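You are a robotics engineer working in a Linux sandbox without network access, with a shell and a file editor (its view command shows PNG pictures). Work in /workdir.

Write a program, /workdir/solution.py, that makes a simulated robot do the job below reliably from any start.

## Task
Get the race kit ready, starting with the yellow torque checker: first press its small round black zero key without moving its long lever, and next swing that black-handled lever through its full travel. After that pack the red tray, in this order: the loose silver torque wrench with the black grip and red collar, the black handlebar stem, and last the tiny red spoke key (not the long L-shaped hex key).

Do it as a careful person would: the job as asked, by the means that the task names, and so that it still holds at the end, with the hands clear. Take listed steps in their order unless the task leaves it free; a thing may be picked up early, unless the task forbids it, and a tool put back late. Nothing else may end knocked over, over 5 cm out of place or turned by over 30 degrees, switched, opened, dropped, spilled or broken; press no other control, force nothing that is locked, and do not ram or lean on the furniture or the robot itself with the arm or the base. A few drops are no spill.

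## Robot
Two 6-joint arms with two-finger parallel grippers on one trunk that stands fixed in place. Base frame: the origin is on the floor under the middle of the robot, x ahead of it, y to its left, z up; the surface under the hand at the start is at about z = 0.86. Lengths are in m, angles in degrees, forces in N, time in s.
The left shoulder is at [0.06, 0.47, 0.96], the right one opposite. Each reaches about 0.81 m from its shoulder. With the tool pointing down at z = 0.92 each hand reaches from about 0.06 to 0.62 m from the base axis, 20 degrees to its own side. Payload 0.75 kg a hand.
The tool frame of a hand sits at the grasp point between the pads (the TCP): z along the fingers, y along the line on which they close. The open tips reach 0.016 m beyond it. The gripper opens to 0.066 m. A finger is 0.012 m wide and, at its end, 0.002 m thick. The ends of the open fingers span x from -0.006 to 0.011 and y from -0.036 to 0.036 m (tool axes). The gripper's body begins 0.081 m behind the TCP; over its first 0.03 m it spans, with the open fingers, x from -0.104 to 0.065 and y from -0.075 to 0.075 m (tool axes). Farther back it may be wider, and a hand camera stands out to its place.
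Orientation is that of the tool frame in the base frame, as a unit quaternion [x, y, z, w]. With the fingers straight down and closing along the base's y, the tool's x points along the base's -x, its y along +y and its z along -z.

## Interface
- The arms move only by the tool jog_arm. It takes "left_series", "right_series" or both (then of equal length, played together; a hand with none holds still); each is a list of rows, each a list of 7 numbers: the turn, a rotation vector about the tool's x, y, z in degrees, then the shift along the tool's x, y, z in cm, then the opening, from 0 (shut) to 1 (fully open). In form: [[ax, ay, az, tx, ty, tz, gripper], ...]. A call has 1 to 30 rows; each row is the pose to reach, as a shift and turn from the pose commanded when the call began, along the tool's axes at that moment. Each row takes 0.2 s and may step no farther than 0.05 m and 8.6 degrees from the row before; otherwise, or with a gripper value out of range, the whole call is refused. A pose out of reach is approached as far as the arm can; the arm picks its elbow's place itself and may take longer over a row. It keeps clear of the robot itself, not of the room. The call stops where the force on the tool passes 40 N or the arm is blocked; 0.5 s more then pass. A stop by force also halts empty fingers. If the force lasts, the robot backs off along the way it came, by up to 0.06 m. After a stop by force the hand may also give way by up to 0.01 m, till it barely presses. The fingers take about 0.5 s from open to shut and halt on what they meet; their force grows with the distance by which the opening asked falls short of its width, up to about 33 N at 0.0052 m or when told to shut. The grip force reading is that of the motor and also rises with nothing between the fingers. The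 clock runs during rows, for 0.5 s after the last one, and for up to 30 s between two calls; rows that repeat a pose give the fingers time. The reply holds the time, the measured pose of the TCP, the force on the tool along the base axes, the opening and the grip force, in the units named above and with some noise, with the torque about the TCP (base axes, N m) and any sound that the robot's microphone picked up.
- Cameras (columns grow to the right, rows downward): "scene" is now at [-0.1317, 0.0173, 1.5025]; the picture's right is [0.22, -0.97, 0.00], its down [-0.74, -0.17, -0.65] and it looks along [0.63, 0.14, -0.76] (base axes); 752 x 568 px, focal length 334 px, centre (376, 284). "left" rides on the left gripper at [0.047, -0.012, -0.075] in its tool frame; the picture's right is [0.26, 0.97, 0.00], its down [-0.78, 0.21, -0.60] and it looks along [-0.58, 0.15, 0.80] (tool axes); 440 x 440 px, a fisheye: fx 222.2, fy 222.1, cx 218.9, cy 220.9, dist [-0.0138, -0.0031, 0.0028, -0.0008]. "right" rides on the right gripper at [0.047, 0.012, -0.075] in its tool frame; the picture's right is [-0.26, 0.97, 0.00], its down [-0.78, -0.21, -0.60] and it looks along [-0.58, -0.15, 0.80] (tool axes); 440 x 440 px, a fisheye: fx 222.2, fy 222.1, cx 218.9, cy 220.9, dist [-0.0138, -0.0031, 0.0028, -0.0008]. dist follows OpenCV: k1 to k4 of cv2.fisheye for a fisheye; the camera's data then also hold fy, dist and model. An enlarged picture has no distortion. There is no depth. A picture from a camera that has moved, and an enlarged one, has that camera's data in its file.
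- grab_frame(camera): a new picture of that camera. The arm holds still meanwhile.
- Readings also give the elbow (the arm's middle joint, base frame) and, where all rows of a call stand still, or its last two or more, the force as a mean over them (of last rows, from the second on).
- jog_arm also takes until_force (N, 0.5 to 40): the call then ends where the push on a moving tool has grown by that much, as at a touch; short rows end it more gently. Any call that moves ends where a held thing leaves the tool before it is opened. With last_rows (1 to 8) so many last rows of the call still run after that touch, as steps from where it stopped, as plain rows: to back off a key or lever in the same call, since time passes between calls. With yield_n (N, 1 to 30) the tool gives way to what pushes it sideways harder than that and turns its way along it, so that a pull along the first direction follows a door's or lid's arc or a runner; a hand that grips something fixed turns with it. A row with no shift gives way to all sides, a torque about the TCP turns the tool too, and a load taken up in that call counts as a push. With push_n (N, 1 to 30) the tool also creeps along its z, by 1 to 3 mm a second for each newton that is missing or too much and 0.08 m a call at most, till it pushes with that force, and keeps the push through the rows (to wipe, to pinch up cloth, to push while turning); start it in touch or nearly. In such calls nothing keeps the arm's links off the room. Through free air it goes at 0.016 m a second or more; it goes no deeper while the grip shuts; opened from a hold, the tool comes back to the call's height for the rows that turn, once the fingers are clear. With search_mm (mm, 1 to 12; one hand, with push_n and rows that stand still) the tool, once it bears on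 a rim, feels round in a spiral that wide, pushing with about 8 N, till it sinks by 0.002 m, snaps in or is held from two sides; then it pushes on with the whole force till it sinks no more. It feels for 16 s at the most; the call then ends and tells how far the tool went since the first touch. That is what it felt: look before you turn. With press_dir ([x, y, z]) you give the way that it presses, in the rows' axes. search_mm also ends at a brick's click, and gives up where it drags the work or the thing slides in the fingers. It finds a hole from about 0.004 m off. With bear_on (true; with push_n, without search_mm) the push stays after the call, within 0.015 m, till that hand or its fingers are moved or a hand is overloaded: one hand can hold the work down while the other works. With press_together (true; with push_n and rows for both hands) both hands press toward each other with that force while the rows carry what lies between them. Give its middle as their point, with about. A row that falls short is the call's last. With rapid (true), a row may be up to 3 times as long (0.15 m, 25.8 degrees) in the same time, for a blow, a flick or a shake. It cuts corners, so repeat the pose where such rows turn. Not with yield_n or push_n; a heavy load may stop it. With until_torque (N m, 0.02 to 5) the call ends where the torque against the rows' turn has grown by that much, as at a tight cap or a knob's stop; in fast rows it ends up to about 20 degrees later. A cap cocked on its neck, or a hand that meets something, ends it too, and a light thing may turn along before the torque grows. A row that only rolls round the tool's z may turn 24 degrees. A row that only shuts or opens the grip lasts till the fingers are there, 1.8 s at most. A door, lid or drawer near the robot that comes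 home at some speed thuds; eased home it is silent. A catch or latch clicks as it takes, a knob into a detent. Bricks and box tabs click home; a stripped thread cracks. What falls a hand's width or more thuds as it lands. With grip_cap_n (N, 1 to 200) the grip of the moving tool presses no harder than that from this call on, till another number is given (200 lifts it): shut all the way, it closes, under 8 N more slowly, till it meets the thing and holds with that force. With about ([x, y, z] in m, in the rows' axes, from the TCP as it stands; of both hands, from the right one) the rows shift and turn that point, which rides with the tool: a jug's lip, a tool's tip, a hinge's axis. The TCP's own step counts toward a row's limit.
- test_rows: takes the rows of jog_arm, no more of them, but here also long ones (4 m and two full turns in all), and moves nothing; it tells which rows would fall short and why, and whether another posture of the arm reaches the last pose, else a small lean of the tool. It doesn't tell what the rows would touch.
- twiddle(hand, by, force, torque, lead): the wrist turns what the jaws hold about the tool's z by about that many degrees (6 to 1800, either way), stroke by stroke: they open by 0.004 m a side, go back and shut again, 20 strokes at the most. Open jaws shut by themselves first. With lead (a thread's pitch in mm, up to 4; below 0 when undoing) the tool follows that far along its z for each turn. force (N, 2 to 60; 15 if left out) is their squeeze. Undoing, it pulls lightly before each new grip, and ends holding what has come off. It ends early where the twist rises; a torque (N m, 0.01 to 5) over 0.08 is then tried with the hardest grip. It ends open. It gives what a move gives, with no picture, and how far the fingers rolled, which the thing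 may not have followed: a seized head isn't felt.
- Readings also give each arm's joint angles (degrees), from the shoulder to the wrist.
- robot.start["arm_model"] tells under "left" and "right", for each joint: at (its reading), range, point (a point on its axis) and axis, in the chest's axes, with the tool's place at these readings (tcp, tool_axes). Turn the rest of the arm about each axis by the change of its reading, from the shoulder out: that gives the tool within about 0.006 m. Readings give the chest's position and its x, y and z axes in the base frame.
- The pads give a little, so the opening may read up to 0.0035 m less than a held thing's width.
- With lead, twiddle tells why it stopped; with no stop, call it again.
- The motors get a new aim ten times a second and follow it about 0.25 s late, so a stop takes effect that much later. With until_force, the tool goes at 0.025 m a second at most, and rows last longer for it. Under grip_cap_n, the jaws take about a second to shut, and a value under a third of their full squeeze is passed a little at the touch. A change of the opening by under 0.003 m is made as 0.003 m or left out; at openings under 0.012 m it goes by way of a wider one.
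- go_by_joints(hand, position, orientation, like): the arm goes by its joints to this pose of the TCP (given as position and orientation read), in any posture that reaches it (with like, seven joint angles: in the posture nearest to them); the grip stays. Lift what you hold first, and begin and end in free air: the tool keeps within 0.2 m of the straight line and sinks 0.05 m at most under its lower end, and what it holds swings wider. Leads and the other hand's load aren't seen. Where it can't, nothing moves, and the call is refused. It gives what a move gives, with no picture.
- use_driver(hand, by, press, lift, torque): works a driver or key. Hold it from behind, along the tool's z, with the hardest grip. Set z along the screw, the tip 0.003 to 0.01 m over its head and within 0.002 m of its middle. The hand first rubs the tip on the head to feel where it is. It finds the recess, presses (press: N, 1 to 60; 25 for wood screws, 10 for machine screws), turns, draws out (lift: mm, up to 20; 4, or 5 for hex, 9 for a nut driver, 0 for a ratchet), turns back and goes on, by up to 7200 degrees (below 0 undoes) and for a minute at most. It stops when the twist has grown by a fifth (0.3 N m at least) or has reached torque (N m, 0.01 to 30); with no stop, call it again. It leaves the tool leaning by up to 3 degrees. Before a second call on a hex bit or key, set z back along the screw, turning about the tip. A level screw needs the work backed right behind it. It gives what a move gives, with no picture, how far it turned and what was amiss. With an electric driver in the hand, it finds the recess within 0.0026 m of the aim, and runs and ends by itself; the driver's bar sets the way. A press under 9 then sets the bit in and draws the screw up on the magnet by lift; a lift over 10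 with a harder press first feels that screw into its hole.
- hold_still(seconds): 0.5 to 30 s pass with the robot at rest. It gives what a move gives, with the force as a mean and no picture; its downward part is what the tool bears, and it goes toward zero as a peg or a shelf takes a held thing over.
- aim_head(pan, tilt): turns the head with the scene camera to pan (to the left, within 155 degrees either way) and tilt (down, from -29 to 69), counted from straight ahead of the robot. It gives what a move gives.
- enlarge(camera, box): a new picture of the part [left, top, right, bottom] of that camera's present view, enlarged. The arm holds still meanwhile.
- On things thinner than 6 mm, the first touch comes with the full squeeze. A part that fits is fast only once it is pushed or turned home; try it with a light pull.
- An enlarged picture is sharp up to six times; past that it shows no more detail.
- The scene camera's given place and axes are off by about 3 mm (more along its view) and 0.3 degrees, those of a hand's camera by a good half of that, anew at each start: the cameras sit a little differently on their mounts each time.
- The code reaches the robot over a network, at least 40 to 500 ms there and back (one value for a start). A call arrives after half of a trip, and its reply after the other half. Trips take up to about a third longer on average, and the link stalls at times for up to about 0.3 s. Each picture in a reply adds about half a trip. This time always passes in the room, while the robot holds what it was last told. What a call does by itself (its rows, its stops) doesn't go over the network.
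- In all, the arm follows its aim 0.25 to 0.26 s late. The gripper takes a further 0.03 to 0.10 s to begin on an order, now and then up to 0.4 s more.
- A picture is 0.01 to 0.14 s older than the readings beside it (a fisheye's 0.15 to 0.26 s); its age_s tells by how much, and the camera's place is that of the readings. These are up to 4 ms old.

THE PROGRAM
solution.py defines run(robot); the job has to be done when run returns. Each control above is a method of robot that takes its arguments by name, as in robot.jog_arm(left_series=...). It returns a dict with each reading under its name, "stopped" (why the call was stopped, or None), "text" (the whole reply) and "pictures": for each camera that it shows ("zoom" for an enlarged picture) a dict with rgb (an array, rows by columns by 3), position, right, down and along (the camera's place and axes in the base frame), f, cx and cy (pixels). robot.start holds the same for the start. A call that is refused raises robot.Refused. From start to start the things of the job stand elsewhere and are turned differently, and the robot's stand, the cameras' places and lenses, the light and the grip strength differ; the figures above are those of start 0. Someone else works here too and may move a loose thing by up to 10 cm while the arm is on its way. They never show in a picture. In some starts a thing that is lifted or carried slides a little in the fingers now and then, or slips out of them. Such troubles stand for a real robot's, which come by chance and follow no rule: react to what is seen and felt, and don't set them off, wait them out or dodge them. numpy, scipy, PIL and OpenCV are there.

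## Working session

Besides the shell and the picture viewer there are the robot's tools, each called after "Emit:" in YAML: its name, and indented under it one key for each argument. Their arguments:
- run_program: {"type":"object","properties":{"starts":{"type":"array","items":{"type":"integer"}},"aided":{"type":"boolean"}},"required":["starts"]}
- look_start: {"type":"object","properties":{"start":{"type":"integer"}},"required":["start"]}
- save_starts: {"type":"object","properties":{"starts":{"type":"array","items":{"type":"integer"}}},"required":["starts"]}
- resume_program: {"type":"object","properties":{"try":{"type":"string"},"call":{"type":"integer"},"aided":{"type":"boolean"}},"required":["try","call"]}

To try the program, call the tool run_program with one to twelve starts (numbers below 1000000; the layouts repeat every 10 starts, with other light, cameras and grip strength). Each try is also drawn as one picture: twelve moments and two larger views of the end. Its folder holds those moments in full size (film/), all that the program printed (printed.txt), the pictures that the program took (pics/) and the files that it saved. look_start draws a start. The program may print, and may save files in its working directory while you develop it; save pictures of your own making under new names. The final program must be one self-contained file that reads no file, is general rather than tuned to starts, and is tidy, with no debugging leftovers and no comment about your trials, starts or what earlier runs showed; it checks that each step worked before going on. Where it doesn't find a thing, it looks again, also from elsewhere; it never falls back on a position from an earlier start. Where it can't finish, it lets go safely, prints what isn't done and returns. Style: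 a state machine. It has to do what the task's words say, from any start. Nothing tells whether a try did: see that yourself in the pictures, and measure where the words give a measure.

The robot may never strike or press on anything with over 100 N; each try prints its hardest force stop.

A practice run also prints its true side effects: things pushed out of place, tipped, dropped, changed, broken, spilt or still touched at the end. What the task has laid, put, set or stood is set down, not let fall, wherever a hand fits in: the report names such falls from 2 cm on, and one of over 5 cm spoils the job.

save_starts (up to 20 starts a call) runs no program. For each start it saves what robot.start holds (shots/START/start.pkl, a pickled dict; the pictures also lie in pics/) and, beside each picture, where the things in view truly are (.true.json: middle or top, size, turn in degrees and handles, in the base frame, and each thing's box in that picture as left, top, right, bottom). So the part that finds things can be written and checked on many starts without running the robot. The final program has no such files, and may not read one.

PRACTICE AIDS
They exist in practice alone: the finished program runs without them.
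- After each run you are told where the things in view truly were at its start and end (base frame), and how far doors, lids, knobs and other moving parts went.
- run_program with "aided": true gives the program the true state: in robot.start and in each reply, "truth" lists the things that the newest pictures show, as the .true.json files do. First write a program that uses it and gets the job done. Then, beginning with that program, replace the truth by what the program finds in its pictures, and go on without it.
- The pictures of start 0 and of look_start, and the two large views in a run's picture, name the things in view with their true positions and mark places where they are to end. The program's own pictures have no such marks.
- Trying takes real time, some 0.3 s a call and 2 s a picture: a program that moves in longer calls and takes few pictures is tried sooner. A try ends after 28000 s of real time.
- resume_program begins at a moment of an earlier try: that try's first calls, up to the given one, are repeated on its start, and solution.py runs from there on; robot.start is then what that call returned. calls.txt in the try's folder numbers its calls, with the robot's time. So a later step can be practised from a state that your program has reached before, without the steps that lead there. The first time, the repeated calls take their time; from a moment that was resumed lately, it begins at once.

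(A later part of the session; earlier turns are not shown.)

```bash
cd /workdir; ls; wc -l src/*.py dev/devtools.py
```

```text
dev
pics
runs
shots
solution.py
src
start0
view
  179 src/10_geometry.py
  195 src/20_camera.py
  344 src/30_things.py
  300 src/40_plan.py
  175 src/50_arm.py
  406 src/60_job.py
   95 dev/devtools.py
 1694 total
```

```bash
cd /workdir; cat src/00*.py src/10_geometry.py src/50_arm.py
```

```text
from contextlib import suppress
from enum import Enum, auto
from types import SimpleNamespace
from typing import NamedTuple

import cv2
import numpy as np
from scipy.spatial.transform import Rotation

BENCH = 0.86
HANDS = ("right", "left")
UP = np.array([0.0, 0.0, 1.0])
rad = np.radians


class Trouble(Exception):
    """A step did not work out; the state machine looks again and decides anew."""


# ---------------------------------------------------------------- geometry

def rot(vector):
    return Rotation.from_rotvec(vector).as_matrix()


def rotvec(matrix):
    return Rotation.from_matrix(matrix).as_rotvec()


def about(axis, angle):
    """Rotation matrices about coordinate axis 0, 1 or 2 for any array of angles."""
    angle = np.asarray(angle, float)
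    i, j = (axis + 1) % 3, (axis + 2) % 3
    out = np.zeros(angle.shape + (3, 3))
    out[..., axis, axis] = 1
    out[..., i, i] = out[..., j, j] = np.cos(angle)
    out[..., j, i] = np.sin(angle)
    out[..., i, j] = -np.sin(angle)
    return out


def frame(position, axes=np.eye(3)):
    """Homogeneous poses from positions and rotation matrices."""
    position = np.asarray(position, float)
    shape = np.broadcast_shapes(position.shape[:-1], axes.shape[:-2])
    out = np.zeros(shape + (4, 4))
    out[..., :3, :3], out[..., :3, 3], out[..., 3, 3] = axes, position, 1
    return out


def lying(x, y, yaw, z=BENCH):
    return frame(np.stack(np.broadcast_arrays(x, y, z), -1), about(2, yaw))


def inverse(pose):
    back = np.swapaxes(pose[..., :3, :3], -1, -2)
    return frame(-(back @ pose[..., :3, 3:])[..., 0], back)


def apply(pose, points):
    return np.asarray(points, float) @ np.swapaxes(pose[..., :3, :3], -1, -2) + pose[..., None, :3, 3]


def spot(pose, point):
    return pose[..., :3, :3] @ np.asarray(point, float) + pose[..., :3, 3]


def shifted(pose, shift):
    out = pose.copy()
    out[..., :3, 3] += shift
    return out


def nudged(pose, change):
    """The pose after a shift and a turn about its own origin, both in base axes."""
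    return frame(pose[:3, 3] + change[:3], rot(change[3:]) @ pose[:3, :3])


def offset(pose, other):
    """The change that nudges one pose into the other."""
    return np.r_[other[:3, 3] - pose[:3, 3], rotvec(other[:3, :3] @ pose[:3, :3].T)]


def heading(pose):
    return np.arctan2(pose[..., 1, 0], pose[..., 0, 0])


def wrapped(angle, period=2 * np.pi):
    return (angle + period / 2) % period - period / 2


def pointing_down(yaw, pitch=0.0, roll=0.0):
    """Tool axes with the fingers down. The hand camera trails behind the heading yaw;
    pitch swings the tips ahead and roll swings them to the left."""
    return about(2, yaw) @ about(0, roll) @ about(1, -np.asarray(pitch)) @ np.diag([-1.0, 1.0, -1.0])


def straight(start, end, step=0.03, turn=rad(6)):
    """Evenly spaced poses after start, up to and including end."""
    change = offset(start, end)
    count = int(np.ceil(max(np.linalg.norm(change[:3]) / step, np.linalg.norm(change[3:]) / turn, 1)))
    return [nudged(start, change * (i + 1) / count) for i in range(count)]


class Linkage:
    """Closed-form kinematics of one arm: base, shoulder and elbow joints and a ball wrist."""

    TOOL = about(1, -np.pi / 2) @ np.diag([-1.0, 1.0, -1.0])

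    def __init__(self, model, chest):
        shoulder, elbow, wrist = (np.array(model["point"][i]) for i in (1, 3, 5))
        self.shoulder = shoulder + chest
        self.upper = np.linalg.norm(elbow - shoulder)
        self.fore = np.linalg.norm(wrist - elbow)
        self.hand = np.linalg.norm(np.array(model["tcp"]) - wrist)
        self.limits = rad([model["range"][i][1] for i in (4, 5, 6)])

    def joints(self, pose):
        """Joint angles for tool poses, and how far the arm is from being stretched."""
        wrist = pose[..., :3, 3] - self.hand * pose[..., :3, 2] - self.shoulder
        out, span = np.hypot(wrist[..., 0], wrist[..., 1]), np.linalg.norm(wrist, axis=-1)
        base, dip = np.arctan2(wrist[..., 1], wrist[..., 0]), np.arctan2(-wrist[..., 2], out)
        a, b = self.upper, self.fore
        upper = dip - np.arccos(np.clip((a * a + span * span - b * b) / (2 * a * span), -1, 1))
        fore = dip + np.arccos(np.clip((b * b + span * span - a * a) / (2 * b * span), -1, 1))
        w = about(1, -fore) @ about(2, -base) @ pose[..., :3, :3] @ self.TOOL.T
        angles = np.stack([base, upper, fore - upper, np.arctan2(w[..., 1, 0], -w[..., 2, 0]),
                           np.arccos(np.clip(w[..., 0, 0], -1, 1)), np.arctan2(w[..., 0, 1], w[..., 0, 2])], -1)
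        return angles, a + b - span

    def chain(self, angles):
        """The tool pose for joint angles, with a point on each joint's axis and that axis."""
        base = about(2, angles[..., 0])
        upper, fore = base @ about(1, angles[..., 1]), base @ about(1, angles[..., 1] + angles[..., 2])
        rolled = fore @ about(0, angles[..., 3])
        axes = rolled @ about(1, angles[..., 4]) @ about(0, angles[..., 5]) @ self.TOOL
        elbow = self.shoulder + self.upper * upper[..., 0]
        wrist = elbow + self.fore * fore[..., 0]
        shoulder = np.broadcast_to(self.shoulder, elbow.shape)
        return (frame(wrist + self.hand * axes[..., 2], axes),
                np.stack([shoulder, shoulder, elbow, wrist, wrist, wrist], -2),
                np.stack([base[..., 2], base[..., 1], base[..., 1], fore[..., 0], rolled[..., 1], axes[..., 2]], -2))

    def spare(self, pose):
        """How far tool poses are from full stretch; negative where a joint comes near its limit."""
        angles, spare = self.joints(pose)
        wrist = np.abs(angles[..., 3:])
        free = ((wrist < self.limits - rad([95, 3, 12])).all(-1) & (wrist[..., 1] > rad(20))
                & (spare < 0.40) & (np.abs(angles[..., 0]) < rad(100)))
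        return np.where(free, spare, -1.0)

    def within_reach(self, pose, spare=0.003):
        """Tool poses drawn in towards the shoulder, at their height, as far as the reach demands."""
        wrist = pose[..., :3, 3] - self.hand * pose[..., :3, 2] - self.shoulder
        most = np.sqrt((self.upper + self.fore - spare) ** 2 - wrist[..., 2] ** 2)
        excess = np.maximum(1 - most / np.hypot(wrist[..., 0], wrist[..., 1]), 0)
        return shifted(pose, -excess[..., None] * wrist * [1, 1, 0])

    def arc(self, start, end, rise=0.0):
        """Close-set poses between two tool poses that keep the joints within range, arched by rise.
        The arm swings about its base mostly while it is drawn in."""
        (first, spare_first), (last, spare_last) = self.joints(start), self.joints(end)
        share = np.linspace(0, 1, 161)
        shares = np.tile(share[:, None], 6)
        shares[:, 0] += np.clip((spare_first - spare_last) / 0.05, -1, 1) * share * (1 - share)
        path = self.chain(first + shares * (last - first))[0]
        arch = np.minimum(1, 5 * np.minimum(share, 1 - share))
        path[:, 2, 3] = start[2, 3] + share * (end[2, 3] - start[2, 3]) + rise * arch
        return self.within_reach(path, np.minimum(spare_first + share * (spare_last - spare_first) + 0.03 * arch, 0.055))


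def paced(path, step, turn=rad(6)):
    """Rows picked from a close-set path, with a gentle start and end."""
    moves = np.linalg.norm(np.diff(path[:, :3, 3], axis=0), axis=1)
    turns = np.linalg.norm(rotvec(path[1:, :3, :3] @ np.swapaxes(path[:-1, :3, :3], 1, 2)), axis=1)
    effort = np.r_[0, np.cumsum(np.maximum(moves / step, turns / turn))]
    count = int(np.ceil(effort[-1]))
    marks = (np.arange(count) + 0.5) * effort[-1] / max(count, 1)
    return list(path[np.searchsorted(effort, marks)]) + [path[-1]]


# ---------------------------------------------------------------- arms

class Calibration:
    """Kalman estimate of what parts an arm's readings from the truth: joint offsets, the place of
    the map and the seat of the hand camera."""

    PRIOR = np.r_[rad([1, 1, 1, 2, 2, 4]), [0.005] * 3, rad([0.4] * 3), 0.0012, 0.0012, 0.0015, rad([0.25] * 3)]
    DRIFT = np.r_[rad([0.3] * 6), [0.002] * 3, [0] * 9]
    SCATTER = np.r_[[0.0007] * 3, rad([0.2] * 3)]

    def __init__(self, linkage):
        self.linkage = linkage
        self.state = np.zeros(18)
        self.covariance = np.diag(self.PRIOR ** 2)
        self.views, self.last_view = 0, np.eye(4)

    def _effects(self, read):
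        """How each unknown nudges the pose of the tool, as the hand camera would tell it."""
        _, points, axes = self.linkage.chain(self.linkage.joints(read)[0])
        tcp, tool, none = read[:3, 3], read[:3, :3], np.zeros((3, 3))
        return np.block([[np.cross(axes, tcp - points).T, np.eye(3), np.cross(np.eye(3), tcp - [0.4, 0, BENCH]).T,
                          tool, np.cross(tool.T, -tool @ CAMERA_SEAT).T],
                         [axes.T, none, np.eye(3), none, tool]])

    def true(self, read):
        return nudged(read, self._effects(read)[:, :12] @ self.state[:12])

    def read(self, true):
        """The reading at which the tool truly has this pose."""
        read = true
        for _ in range(3):
            read = nudged(read, offset(self.true(read), true))
        return read

    def place(self, camera, read, free, grain_map):
        """Learn from a hand camera's picture, and give it its true pose. Tells whether it matched the map."""
        travel, self.last_view = np.linalg.norm(offset(self.last_view, read) * [1, 1, 1, 0.15, 0.15, 0.15]), read
        self.covariance = self.covariance + np.diag(self.DRIFT ** 2) * min(travel / 0.4, 1)
        effects, mount = self._effects(read), inverse(read) @ camera.pose
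        expected = effects @ self.covariance @ effects.T + np.diag(self.SCATTER ** 2)
        guess = nudged(read, effects @ self.state)
        camera.pose = guess @ mount
        found = grain_map.locate(camera, guess, free, np.sqrt(np.diag(expected)) * (2.0 if self.views else 1.0))
        matched = False
        if found:
            surprise = offset(guess, found[0])
            weight = np.linalg.inv(expected + 4 * np.linalg.inv(found[1] + 1e-3 * np.eye(6)))
            matched = surprise @ weight @ surprise < 40
        if matched:
            gain = self.covariance @ effects.T @ weight
            self.state = self.state + gain @ surprise
            self.covariance = self.covariance - gain @ effects @ self.covariance
            self.views += 1
        camera.pose = nudged(read, effects @ self.state) @ mount
        return matched


class Arm:
    """One arm, moved in true poses. Its soft joints sag and stick, so commands lead the wanted pose:
    by what the arm now trails, by its droop there, and by each joint's dead band in the way that it is to turn."""

    DROOP = np.array([0, 0, 0.045, 0, 0, 0])
    DEAD_BAND = rad([0.18, 0.9, 0.35, 0, 0, 0])

    def __init__(self, robot, hand):
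        self.robot, self.hand, self.reply = robot, hand, robot.start
        self.linkage = Linkage(robot.start["arm_model"][hand], np.array(robot.start["chest position"]))
        self.calibration = Calibration(self.linkage)
        self.side = 1 if hand == "left" else -1
        self.command, self.slack, self.free_lead = self.read, np.zeros(6), np.zeros(6)
        self.opening = 1.0

    @property
    def read(self):
        axes = Rotation.from_quat(self.reply[self.hand + "_orientation"]).as_matrix()
        return frame(self.reply[self.hand + "_position"], axes)

    @property
    def pose(self):
        return self.calibration.true(self.read)

    @property
    def gap(self):
        return self.reply[self.hand + "_finger_gap"]

    @property
    def force(self):
        return np.array(self.reply[self.hand + "_ft_force"])

    @property
    def lead(self):
        """How far the command runs ahead of the arm, apart from droop and dead bands."""
        return offset(self.read, self._turned(self.command, -self.slack)) - self._droop(self.read)

    @property
    def silhouette(self):
        """The links and the hand as shapes with their poses."""
        shoulder, elbow, wrist = 1000 * self.linkage.chain(self.linkage.joints(self.read)[0])[1][1:4]
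        links = Shape("arm", [rod(ANY, shoulder, elbow, 55), rod(ANY, elbow, wrist, 42)])
        return [(links, np.eye(4)), (Gripper(self.gap), self.pose)]

    def _droop(self, read):
        return self.DROOP * np.sum((read[:2, 3] - self.linkage.shoulder[:2]) ** 2)

    def _turned(self, pose, turns):
        return self.linkage.chain(self.linkage.joints(pose)[0] + turns)[0]

    def _play(self, commands):
        """Run through commanded poses. Tells whether the last one was reached without a stop."""
        commands = self.linkage.within_reach(np.array(commands))
        for first in range(0, len(commands), 30):
            part = commands[first:first + 30]
            rows = [[*np.degrees(rotvec(step[:3, :3])), *(100 * step[:3, 3]), self.opening]
                    for step in inverse(self.command) @ part]
            self.reply = self.robot.jog_arm(**{self.hand + "_series": np.round(rows, 4).tolist()})
            for turn in np.diff(self.linkage.joints(np.array([self.command, *part]))[0], axis=0):
                self.slack = np.clip(self.slack + turn, -self.DEAD_BAND, self.DEAD_BAND)
            self.command = part[-1]
            lag = offset(self.read, self.command)
            if (self.reply["stopped"] or any("out of reach" in key for key in self.reply)
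                    or np.linalg.norm(lag[:3]) > 0.07 or np.linalg.norm(lag[3:]) > rad(12)):
                self.command, self.slack = self.read, np.zeros(6)
                return False
        return True

    def follow(self, path, relax=False):
        """Run through true poses. With relax, any lead that built up against a contact is let go."""
        lead, slack, angles, commands = self.lead, self.slack, self.linkage.joints(self.read)[0], []
        for pose in path:
            read = self.calibration.read(pose)
            before, angles = angles, self.linkage.joints(read)[0]
            slack = np.clip(slack + 6 * (angles - before), -self.DEAD_BAND, self.DEAD_BAND)
            lead = (lead + self.free_lead) / 2 if relax else lead
            command = self._turned(self.linkage.within_reach(nudged(read, lead + self._droop(read))), slack)
            commands += straight(commands[-1] if commands else self.command, command, 0.047, rad(8.2))
        return self._play(commands)

    def move(self, goal, relax=False):
        """Go straight to a pose."""
        return self.follow(straight(self.pose, goal, 0.012, rad(4)), relax)

    def descend(self, goal, way=UP, wary=0.006):
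        """Come down a way to a pose in steps, short ones within wary of it, until something holds
        the hand up. Returns the height left."""
        height, stalls, went = self.pose[2, 3] - goal[2, 3], -1, True
        for _ in range(40):
            if height < 0.0015 or stalls >= 2:
                break
            step = min(height, 0.003 if stalls > 0 else np.clip(height - wary, 0.003, 0.010))
            before, light = height, self.force[2]
            went = self.move(shifted(goal, (height - step) * way / way[2]), relax=not went)
            height = self.pose[2, 3] - goal[2, 3]
            stalls = stalls + 1 + (self.force[2] - light > 7) if before - height < 0.4 * step else 0
        return height

    def ease(self):
        """Stop pushing on whatever the hand touches."""
        eased = nudged(self.read, self.free_lead + self._droop(self.read))
        self._play(straight(self.command, eased))
        self.slack = np.zeros(6)

    def grip(self, gap):
        self.opening = float(np.clip(gap / FULL_GAP, 0, 1))
        return self._play([self.command] * 4)

    def look(self, grain_map):
        """What the hand camera sees past the fingers, from its true pose. The hand has to be in free air."""
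        self.reply = self.robot.hold_still(seconds=0.5)
        self.free_lead = self.lead
        camera = Camera(self.robot.grab_frame(camera=self.hand)["pictures"][self.hand])
        free = Gripper(self.gap).leaves_free(camera, self.read)
        self.calibration.place(camera, self.read, free, grain_map)
        return Sight([camera], free)cat: 'src/00*.py': No such file or directory
```

```bash
cd /workdir; cat src/60_job.py
```

```text
# ---------------------------------------------------------------- the job

THINGS = (CHECKER_AT_REST, TRAY, WRENCH, STEM, SPOKE_KEY)
BENCH_AREA = ((0.455, 0.0), (0.265, 0.52))
LEVER_TRAVEL = rad(30)
LEVER_HOLD = frame([0, -0.238, 0.085], pointing_down(rad(90), rad(27), rad(-30)))
GOOD_MATCH = 0.48
MOST_ROUNDS = 10


class State(Enum):
    PREPARE = auto()
    SURVEY = auto()
    CALIBRATE = auto()
    SEARCH = auto()
    DECIDE = auto()
    PRESS_ZERO = auto()
    SWING_LEVER = auto()
    APPROACH = auto()
    GRASP = auto()
    INSPECT = auto()
    CARRY = auto()
    SET_DOWN = auto()
    RECOVER = auto()
    FINISH = auto()
    DONE = auto()


class Job:
    """The state machine. Each state is a method that returns the next state, or raises Trouble."""

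    AFTER_TROUBLE = {State.PREPARE: State.FINISH, State.RECOVER: State.FINISH, State.FINISH: State.DONE}

    def __init__(self, robot):
        self.robot = robot
        self.arms = [Arm(robot, hand) for hand in HANDS]
        self.scene = self.grain_map = None
        self.places = {}
        self.zeroed = self.swung = False
        self.packed = {}
        self.item = self.plan = self.held = None
        self.failed_grasps = []
        self.rounds = self.most_done = 0

    def run(self):
        state = State.PREPARE
        while state is not State.DONE:
            try:
                state = getattr(self, state.name.lower())()
            except (Trouble, self.robot.Refused) as trouble:
                print(f"{state.name.lower()}: {trouble}")
                state = self.AFTER_TROUBLE.get(state, State.RECOVER)
        undone = [step for step, done in self.checklist() if not done]
        print("Not done: " + "; ".join(undone) if undone else "The race kit is ready.")

    def checklist(self):
        return ([("press the zero key", self.zeroed), ("swing the lever", self.swung)]
                + [(f"pack the {item.shape.name}", item.shape in self.packed) for item in ITEMS])

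    # ------------------------------------------------------------ seeing

    def others(self, *left_out):
        return [(shape, pose) for shape, pose in self.places.items() if shape not in left_out]

    def space(self, *left_out):
        return Space(self.others(*left_out), self.grain_map, self.scene.eye)

    def in_tray(self, shape, pose):
        return TRAY in self.places and over_tray(self.places[TRAY], apply(pose, shape.outline), -0.006).all()

    def enlarged(self, points, margin=0.0):
        """An enlargement by the head camera of where some points appear."""
        pixels = self.scene.project(np.vstack([np.array(points) - margin, np.array(points) + margin]))
        corners = np.clip([pixels.min(0), pixels.max(0)], 0, np.array(self.scene.rgb.shape[1::-1]) - 1)
        return Camera(self.robot.enlarge(camera="scene", box=[int(v) for v in corners.ravel()])["pictures"]["zoom"])

    def from_head(self, cameras):
        return Sight(cameras, in_the_way=[piece for arm in self.arms for piece in arm.silhouette])

    def locate(self, shape, sight, middle, half):
        """Look for a thing within a rectangle, and note its place if it is there."""
        others = self.others(shape)
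        match = find(shape, sight, others, middle, half)
        if shape not in (CHECKER_AT_REST, TRAY):
            match.pose[2, 3] = floor_heights(self.grain_map, self.places.get(TRAY), apply(match.pose, shape.outline)).mean()
            match = fit(shape, match.pose, [sight], others)
        if shape is SPOKE_KEY:
            slit = find_slit(sight, others, match.pose, 0.003)
            match = Match(frame(match.pose[:3, 3], slit.pose[:3, :3]), (match.merit() + slit.merit()) / 2, 1.0)
            if match.merit() < GOOD_MATCH and TRAY in self.places:
                match = find_slit(sight, others, shifted(self.places[TRAY], TRAY_FLOOR * UP), TRAY.parts[0].half[:2] - 0.017)
        if match.merit() > GOOD_MATCH:
            self.places[shape] = match.pose
        return match.merit() > GOOD_MATCH

    def sighted(self, shape, arm, point):
        """How far from its known place the hand camera sees a point of a thing. That is the error
        of the hand, unless it is so large that the thing must have been moved."""
        known, sight = self.places[shape], arm.look(self.grain_map)
        if shape is SPOKE_KEY and self.in_tray(shape, known):
            match = find_slit(sight, self.others(shape), known, 0.02)
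        else:
            match = fit(shape, known, [sight], self.others(shape))
        change = frame(match.pose[:3, 3] - known[:3, 3]) if shape is SPOKE_KEY else match.pose @ inverse(known)
        shift = spot(change, point) - point
        if match.merit() < 0.8 * GOOD_MATCH or np.linalg.norm(shift) > 0.018 or abs(heading(change)) > rad(8):
            raise Trouble(f"the {shape.name} is not where it was")
        return shift

    def lever_angle(self, guess):
        """How far the lever has swung, as the head camera sees it past the hand."""
        checker = self.places[CHECKER_AT_REST]
        guessed = checker @ lying(0, 0, -guess, 0)
        sight = self.from_head([self.enlarged(apply(guessed, LEVER.corners), 0.03)])
        match = fit(LEVER, guessed, [sight], [(CHECKER, checker)], (5,), checker)
        return -heading(inverse(checker) @ match.pose) if match.merit() > 0.6 * GOOD_MATCH else 0.0

    def follow_tray(self, sight):
        """Make sure of the tray's place. If it has been moved, so has what is in it or is meant for it."""
        before = self.places[TRAY]
        load = [(self.item.shape, self.plan.arm.pose @ self.held)]
        match = fit(TRAY, before, [sight], self.others(TRAY, self.item.shape) + load)
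        if match.quality < 0.75:
            match = max(match, find(TRAY, sight, self.others(TRAY, self.item.shape) + load, before[:3, 3], 0.13), key=Match.merit)
        if match.merit() < 0.8 * GOOD_MATCH:
            raise Trouble("the tray is not to be seen")
        change = lying(*match.pose[:2, 3], heading(before) + wrapped(heading(match.pose) - heading(before), np.pi)) @ inverse(before)
        if np.linalg.norm(apply(change @ before, TRAY.corners) - apply(before, TRAY.corners), axis=1).max() > 0.004:
            for shape in (TRAY, *self.packed):
                self.places[shape] = change @ self.places[shape]
            self.plan.goal = change @ self.plan.goal

    # ------------------------------------------------------------ moving

    def go(self, arm, goal):
        """Travel to a pose over the known things; after a stop, try slower and higher."""
        loaded = self.held is not None and arm is self.plan.arm
        outline = np.vstack([Gripper(arm.gap).outline] + ([apply(self.held, self.item.shape.outline)] if loaded else []))
        space = self.grain_map and self.space(*([self.item.shape] if loaded else []))
        for step, rise in ((0.03, 0.0), (0.015, 0.025), (0.015, 0.05)):
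            path = route(arm.linkage, arm.pose, goal, outline, space, rise) if space else arm.linkage.arc(arm.pose, goal, rise)
            arrived = arm.follow(paced(path, step), relax=True)
            if loaded:
                self.check_hold()
            if arrived:
                return
        raise Trouble(f"the {arm.hand} arm does not get through")

    def park(self, arm):
        goal = frame([0.22, 0.5 * arm.side, 1.12], pointing_down(0))
        if np.linalg.norm(offset(arm.pose, goal)[:3]) > 0.04:
            self.go(arm, goal)

    def nearer_arm(self, point):
        return min(self.arms, key=lambda arm: np.linalg.norm(point - arm.linkage.shoulder))

    def check_hold(self):
        if self.plan.arm.gap < 0.5 * self.item.width:
            self.held = None
            raise Trouble(f"the {self.item.shape.name} is not in the fingers")

    def let_go(self, arm, gap):
        """Open the fingers without pushing, and draw them back and up."""
        arm.ease()
        arm.grip(max(gap, arm.gap + 0.010))
        clear = shifted(arm.pose, -0.025 * arm.pose[:3, 2])
        arm.follow(straight(arm.pose, clear, 0.01) + straight(clear, shifted(clear, 0.06 * UP), 0.015), relax=True)

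    # ------------------------------------------------------------ states: finding out

    def prepare(self):
        self.robot.aim_head(pan=0, tilt=48)
        self.scene = Camera(self.robot.grab_frame(camera="scene")["pictures"]["scene"])
        return State.SURVEY

    def survey(self):
        """With both hands out of the way, find everything with the head camera."""
        self.rounds += 1
        if self.rounds > MOST_ROUNDS:
            return State.FINISH
        for arm in self.arms:
            self.park(arm)
        tiles = [self.enlarged([[x, y + dy, BENCH] for x in (0.18, 0.78) for dy in (-0.18, 0.18)]) for y in (0, -0.33, 0.33)]
        sight, self.grain_map, self.places = self.from_head(tiles), GrainMap(tiles), {}
        for shape in THINGS:
            self.locate(shape, sight, *BENCH_AREA)
        return State.CALIBRATE

    def calibrate(self):
        """Show each hand camera the bench until the hand's true pose is known."""
        for arm in self.arms:
            for pose in vantage_points(arm, self.grain_map):
                if arm.calibration.views < 3:
                    self.go(arm, pose)
                    arm.look(self.grain_map)
            self.park(arm)
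            if arm.calibration.views < 2:
                raise Trouble(f"the {arm.hand} hand cannot find itself over the bench")
        return State.SEARCH

    def search(self):
        """Look from above with the hand cameras for whatever the head camera did not find."""
        for arm in self.arms:
            for x, y in ((0.30, 0.30), (0.46, 0.22), (0.54, 0.06), (0.34, 0.05)):
                missing = [shape for shape in THINGS if shape not in self.places]
                if missing:
                    self.go(arm, arm.linkage.within_reach(facing(arm, x, y * arm.side, BENCH + 0.17, rad(25)), 0.03))
                    sight = arm.look(self.grain_map)
                    for shape in missing:
                        self.locate(shape, sight, arm.pose[:3, 3], 0.18)
            self.park(arm)
        return State.DECIDE

    def decide(self):
        """Check what is packed and pick the next step. What was set down in the tray and is seen
        nowhere else is hidden there."""
        for shape in (CHECKER_AT_REST, TRAY):
            if shape not in self.places:
                raise Trouble(f"the {shape.name} is not to be seen")
        for shape in list(self.packed):
            if not self.in_tray(shape, self.places.setdefault(shape, self.packed[shape])):
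                del self.packed[shape]
        done = sum(done for _, done in self.checklist())
        if done > self.most_done:
            self.most_done, self.rounds, self.failed_grasps = done, 0, []
        if not self.zeroed:
            return State.PRESS_ZERO
        if not self.swung:
            return State.SWING_LEVER
        self.item = next((item for item in ITEMS if item.shape not in self.packed), None)
        return State.APPROACH if self.item else State.FINISH

    # ------------------------------------------------------------ states: the torque checker

    def press_zero(self):
        """Press the zero key with shut fingers that lean away from the lever, until it has clicked."""
        top = spot(self.places[CHECKER_AT_REST], ZERO_KEY.middle) + 0.005 * UP
        arm = self.nearer_arm(top)
        axes = self.places[CHECKER_AT_REST][:3, :3] @ pointing_down(rad(-40 * arm.side), rad(28))
        touch = frame(top - axes @ [FINGER_MIDDLE, 0, FINGER_TIP], axes)
        arm.grip(0)
        self.go(arm, shifted(touch, 0.06 * UP))
        touch = shifted(touch, self.sighted(CHECKER_AT_REST, arm, top))
        for height in (0.035, 0.018, 0.008):
            arm.move(shifted(touch, height * UP))
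        light, pushes_since_click = arm.force[2], 0
        for _ in range(14):
            went = arm.move(shifted(arm.pose, -0.003 * UP))
            self.zeroed |= "click" in arm.reply.get("heard", "")
            pushes_since_click += self.zeroed
            if not went or pushes_since_click > 2 or arm.force[2] - light > 28:
                break
        arm.move(shifted(touch, 0.06 * UP), relax=True)
        if not self.zeroed:
            raise Trouble("the zero key did not click")
        return State.DECIDE

    def swing_lever(self):
        """Take the sprung lever by its handle, draw it round to its stop and ease it back."""
        checker = self.places[CHECKER_AT_REST]
        hold = checker @ LEVER_HOLD
        arm = self.nearer_arm(hold[:3, 3])

        def turned():
            x, y, _ = spot(inverse(checker), arm.pose[:3, 3])
            return np.arctan2(-x, -y)

        def draw(step):
            """Carry the hand round the pivot, giving way to forces along the lever and upright."""
            pose = arm.pose
            along = (pose[:3, 3] - checker[:3, 3]) * [1, 1, 0]
            along /= np.linalg.norm(along)
            give = 0.0002 * (arm.force @ along) * along + 0.0004 * arm.force[2] * UP
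            arm.follow([checker @ lying(0, 0, -step * share, 0) @ inverse(checker) @ shifted(pose, give * share)
                        for share in (0.25, 0.5, 0.75, 1)])

        self.go(arm, shifted(hold, -0.07 * hold[:3, 2]))
        arm.grip(FULL_GAP)
        arm.look(self.grain_map)
        for distance in (0.03, 0.01, 0):
            arm.move(shifted(hold, -distance * hold[:3, 2]))
        arm.grip(0)
        if not 0.015 < arm.gap < 0.028:
            raise Trouble("the lever's handle is not in the fingers")
        for _ in range(12):
            if turned() < LEVER_TRAVEL - rad(5):
                draw(rad(3.5))
        angle = self.lever_angle(turned())
        for _ in range(8):
            if angle > LEVER_TRAVEL - rad(0.2) or arm.gap < 0.015:
                break
            draw(np.clip(LEVER_TRAVEL + rad(0.2) - angle, rad(0.6), rad(1.5)))
            before, angle = angle, self.lever_angle(turned())
            if LEVER_TRAVEL - rad(1) < angle < before + rad(0.2):
                break
        self.swung = angle > LEVER_TRAVEL - rad(1)
        for _ in range(14):
            if turned() > rad(0.7) and arm.gap > 0.015:
                draw(-min(turned(), rad(4)))
        arm.grip(FULL_GAP)
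        arm.move(shifted(arm.pose, -0.07 * arm.pose[:3, 2]), relax=True)
        if not self.swung:
            raise Trouble(f"the lever went only {np.degrees(angle):.0f} degrees")
        return State.SURVEY

    # ------------------------------------------------------------ states: packing

    def approach(self):
        """Choose arm, grip and goal for the next thing, and go over it."""
        shape = self.item.shape
        if shape not in self.places:
            raise Trouble(f"the {shape.name} is not to be seen")
        self.plan = plan_move(self.item, self.places[shape], self.arms, self.space(shape), self.failed_grasps)
        if self.plan is None:
            raise Trouble(f"no hand can take the {shape.name} where it lies")
        self.plan.arm.grip(self.plan.opening)
        self.go(self.plan.arm, shifted(self.plan.tool, self.plan.way_in))
        return State.GRASP

    def grasp(self):
        """Close in on the thing, looking again on the way, then take and lift it."""
        plan, arm, shape = self.plan, self.plan.arm, self.item.shape
        self.failed_grasps.append(plan.tool)
        for share in (0.5, 0.0):
            tool = shifted(plan.tool, self.sighted(shape, arm, plan.tool[:3, 3]))
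            if arm.descend(shifted(tool, share * plan.way_in), plan.way_in, 0.0 if share else 0.006) > 0.007:
                raise Trouble(f"the fingers do not get round the {shape.name}")
        arm.ease()
        arm.grip(0)
        self.check_hold()
        self.held = shifted(inverse(plan.grip), spot(inverse(arm.pose), tool[:3, 3]) * [1, 0, 1])
        plan.tool = tool
        arm.move(shifted(tool, plan.way_out), relax=True)
        self.check_hold()
        self.failed_grasps.pop()
        return State.INSPECT

    def inspect(self):
        """See how the thing sits in the fingers, where the tray is and where the thing can go."""
        plan, arm, shape = self.plan, self.plan.arm, self.item.shape
        plan.inspections += 1
        if plan.inspections > 8 or len(plan.blocked) > 2:
            raise Trouble(f"the {shape.name} does not come to rest where it should")
        near = arm.look(self.grain_map)
        self.check_hold()
        points = apply(arm.pose @ self.held, shape.corners)
        around_tray = np.empty((0, 3)) if plan.relay else apply(self.places[TRAY], 1.4 * TRAY.corners)
        far = self.from_head([self.enlarged(np.vstack([points, around_tray]), 0.03)])
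        if not plan.relay:
            self.follow_tray(far)
        match = fit(shape, arm.pose @ self.held, [near, far], self.others(shape), (0, 2, 4), arm.pose)
        if match.merit() > 0.8 * GOOD_MATCH:
            self.held = inverse(arm.pose) @ match.pose
        elif shape is not SPOKE_KEY:
            raise Trouble(f"the {shape.name} has shifted too far in the fingers")
        plan.goal = plan_goal(self.item, plan, self.held, self.space(shape))
        if plan.goal is None:
            raise Trouble(f"there is no place for the {shape.name} as it is held")
        away = offset(arm.pose, plan.goal @ inverse(self.held))
        return State.SET_DOWN if np.linalg.norm(away[:2]) < 0.012 and np.linalg.norm(away[3:]) < rad(6) else State.CARRY

    def carry(self):
        self.go(self.plan.arm, shifted(self.plan.goal @ inverse(self.held), HOVER * UP))
        return State.INSPECT

    def set_down(self):
        """Lower the thing till it rests. Let go if that is at the height of its floor, else lift it again."""
        plan, arm, shape = self.plan, self.plan.arm, self.item.shape
        tool = plan.goal @ inverse(self.held)
        height = arm.descend(shifted(tool, -0.012 * UP), wary=0.018) - 0.012
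        self.check_hold()
        if height > 0.009:
            plan.blocked.append(plan.goal)
            arm.move(shifted(tool, HOVER * UP), relax=True)
            return State.INSPECT
        self.places[shape], self.held = plan.goal, None
        if not plan.relay:
            self.packed[shape] = plan.goal
        self.let_go(arm, self.item.release)
        return State.SURVEY

    # ------------------------------------------------------------ states: ending

    def recover(self):
        """Put back what is still held, and draw the hands out from among the things."""
        if self.held is not None:
            with suppress(Trouble):
                self.go(self.plan.arm, shifted(self.plan.tool, self.plan.way_out))
        if self.held is not None:
            self.plan.arm.descend(shifted(self.plan.tool, -0.16 * self.plan.way_out), self.plan.way_out, 0.018)
            self.held = None
        for arm in self.arms:
            if arm.pose[2, 3] < BENCH + 0.14:
                self.let_go(arm, arm.gap)
        return State.SURVEY

    def finish(self):
        for arm in self.arms:
            self.park(arm)
        return State.DONE


def run(robot):
    Job(robot).run()
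```

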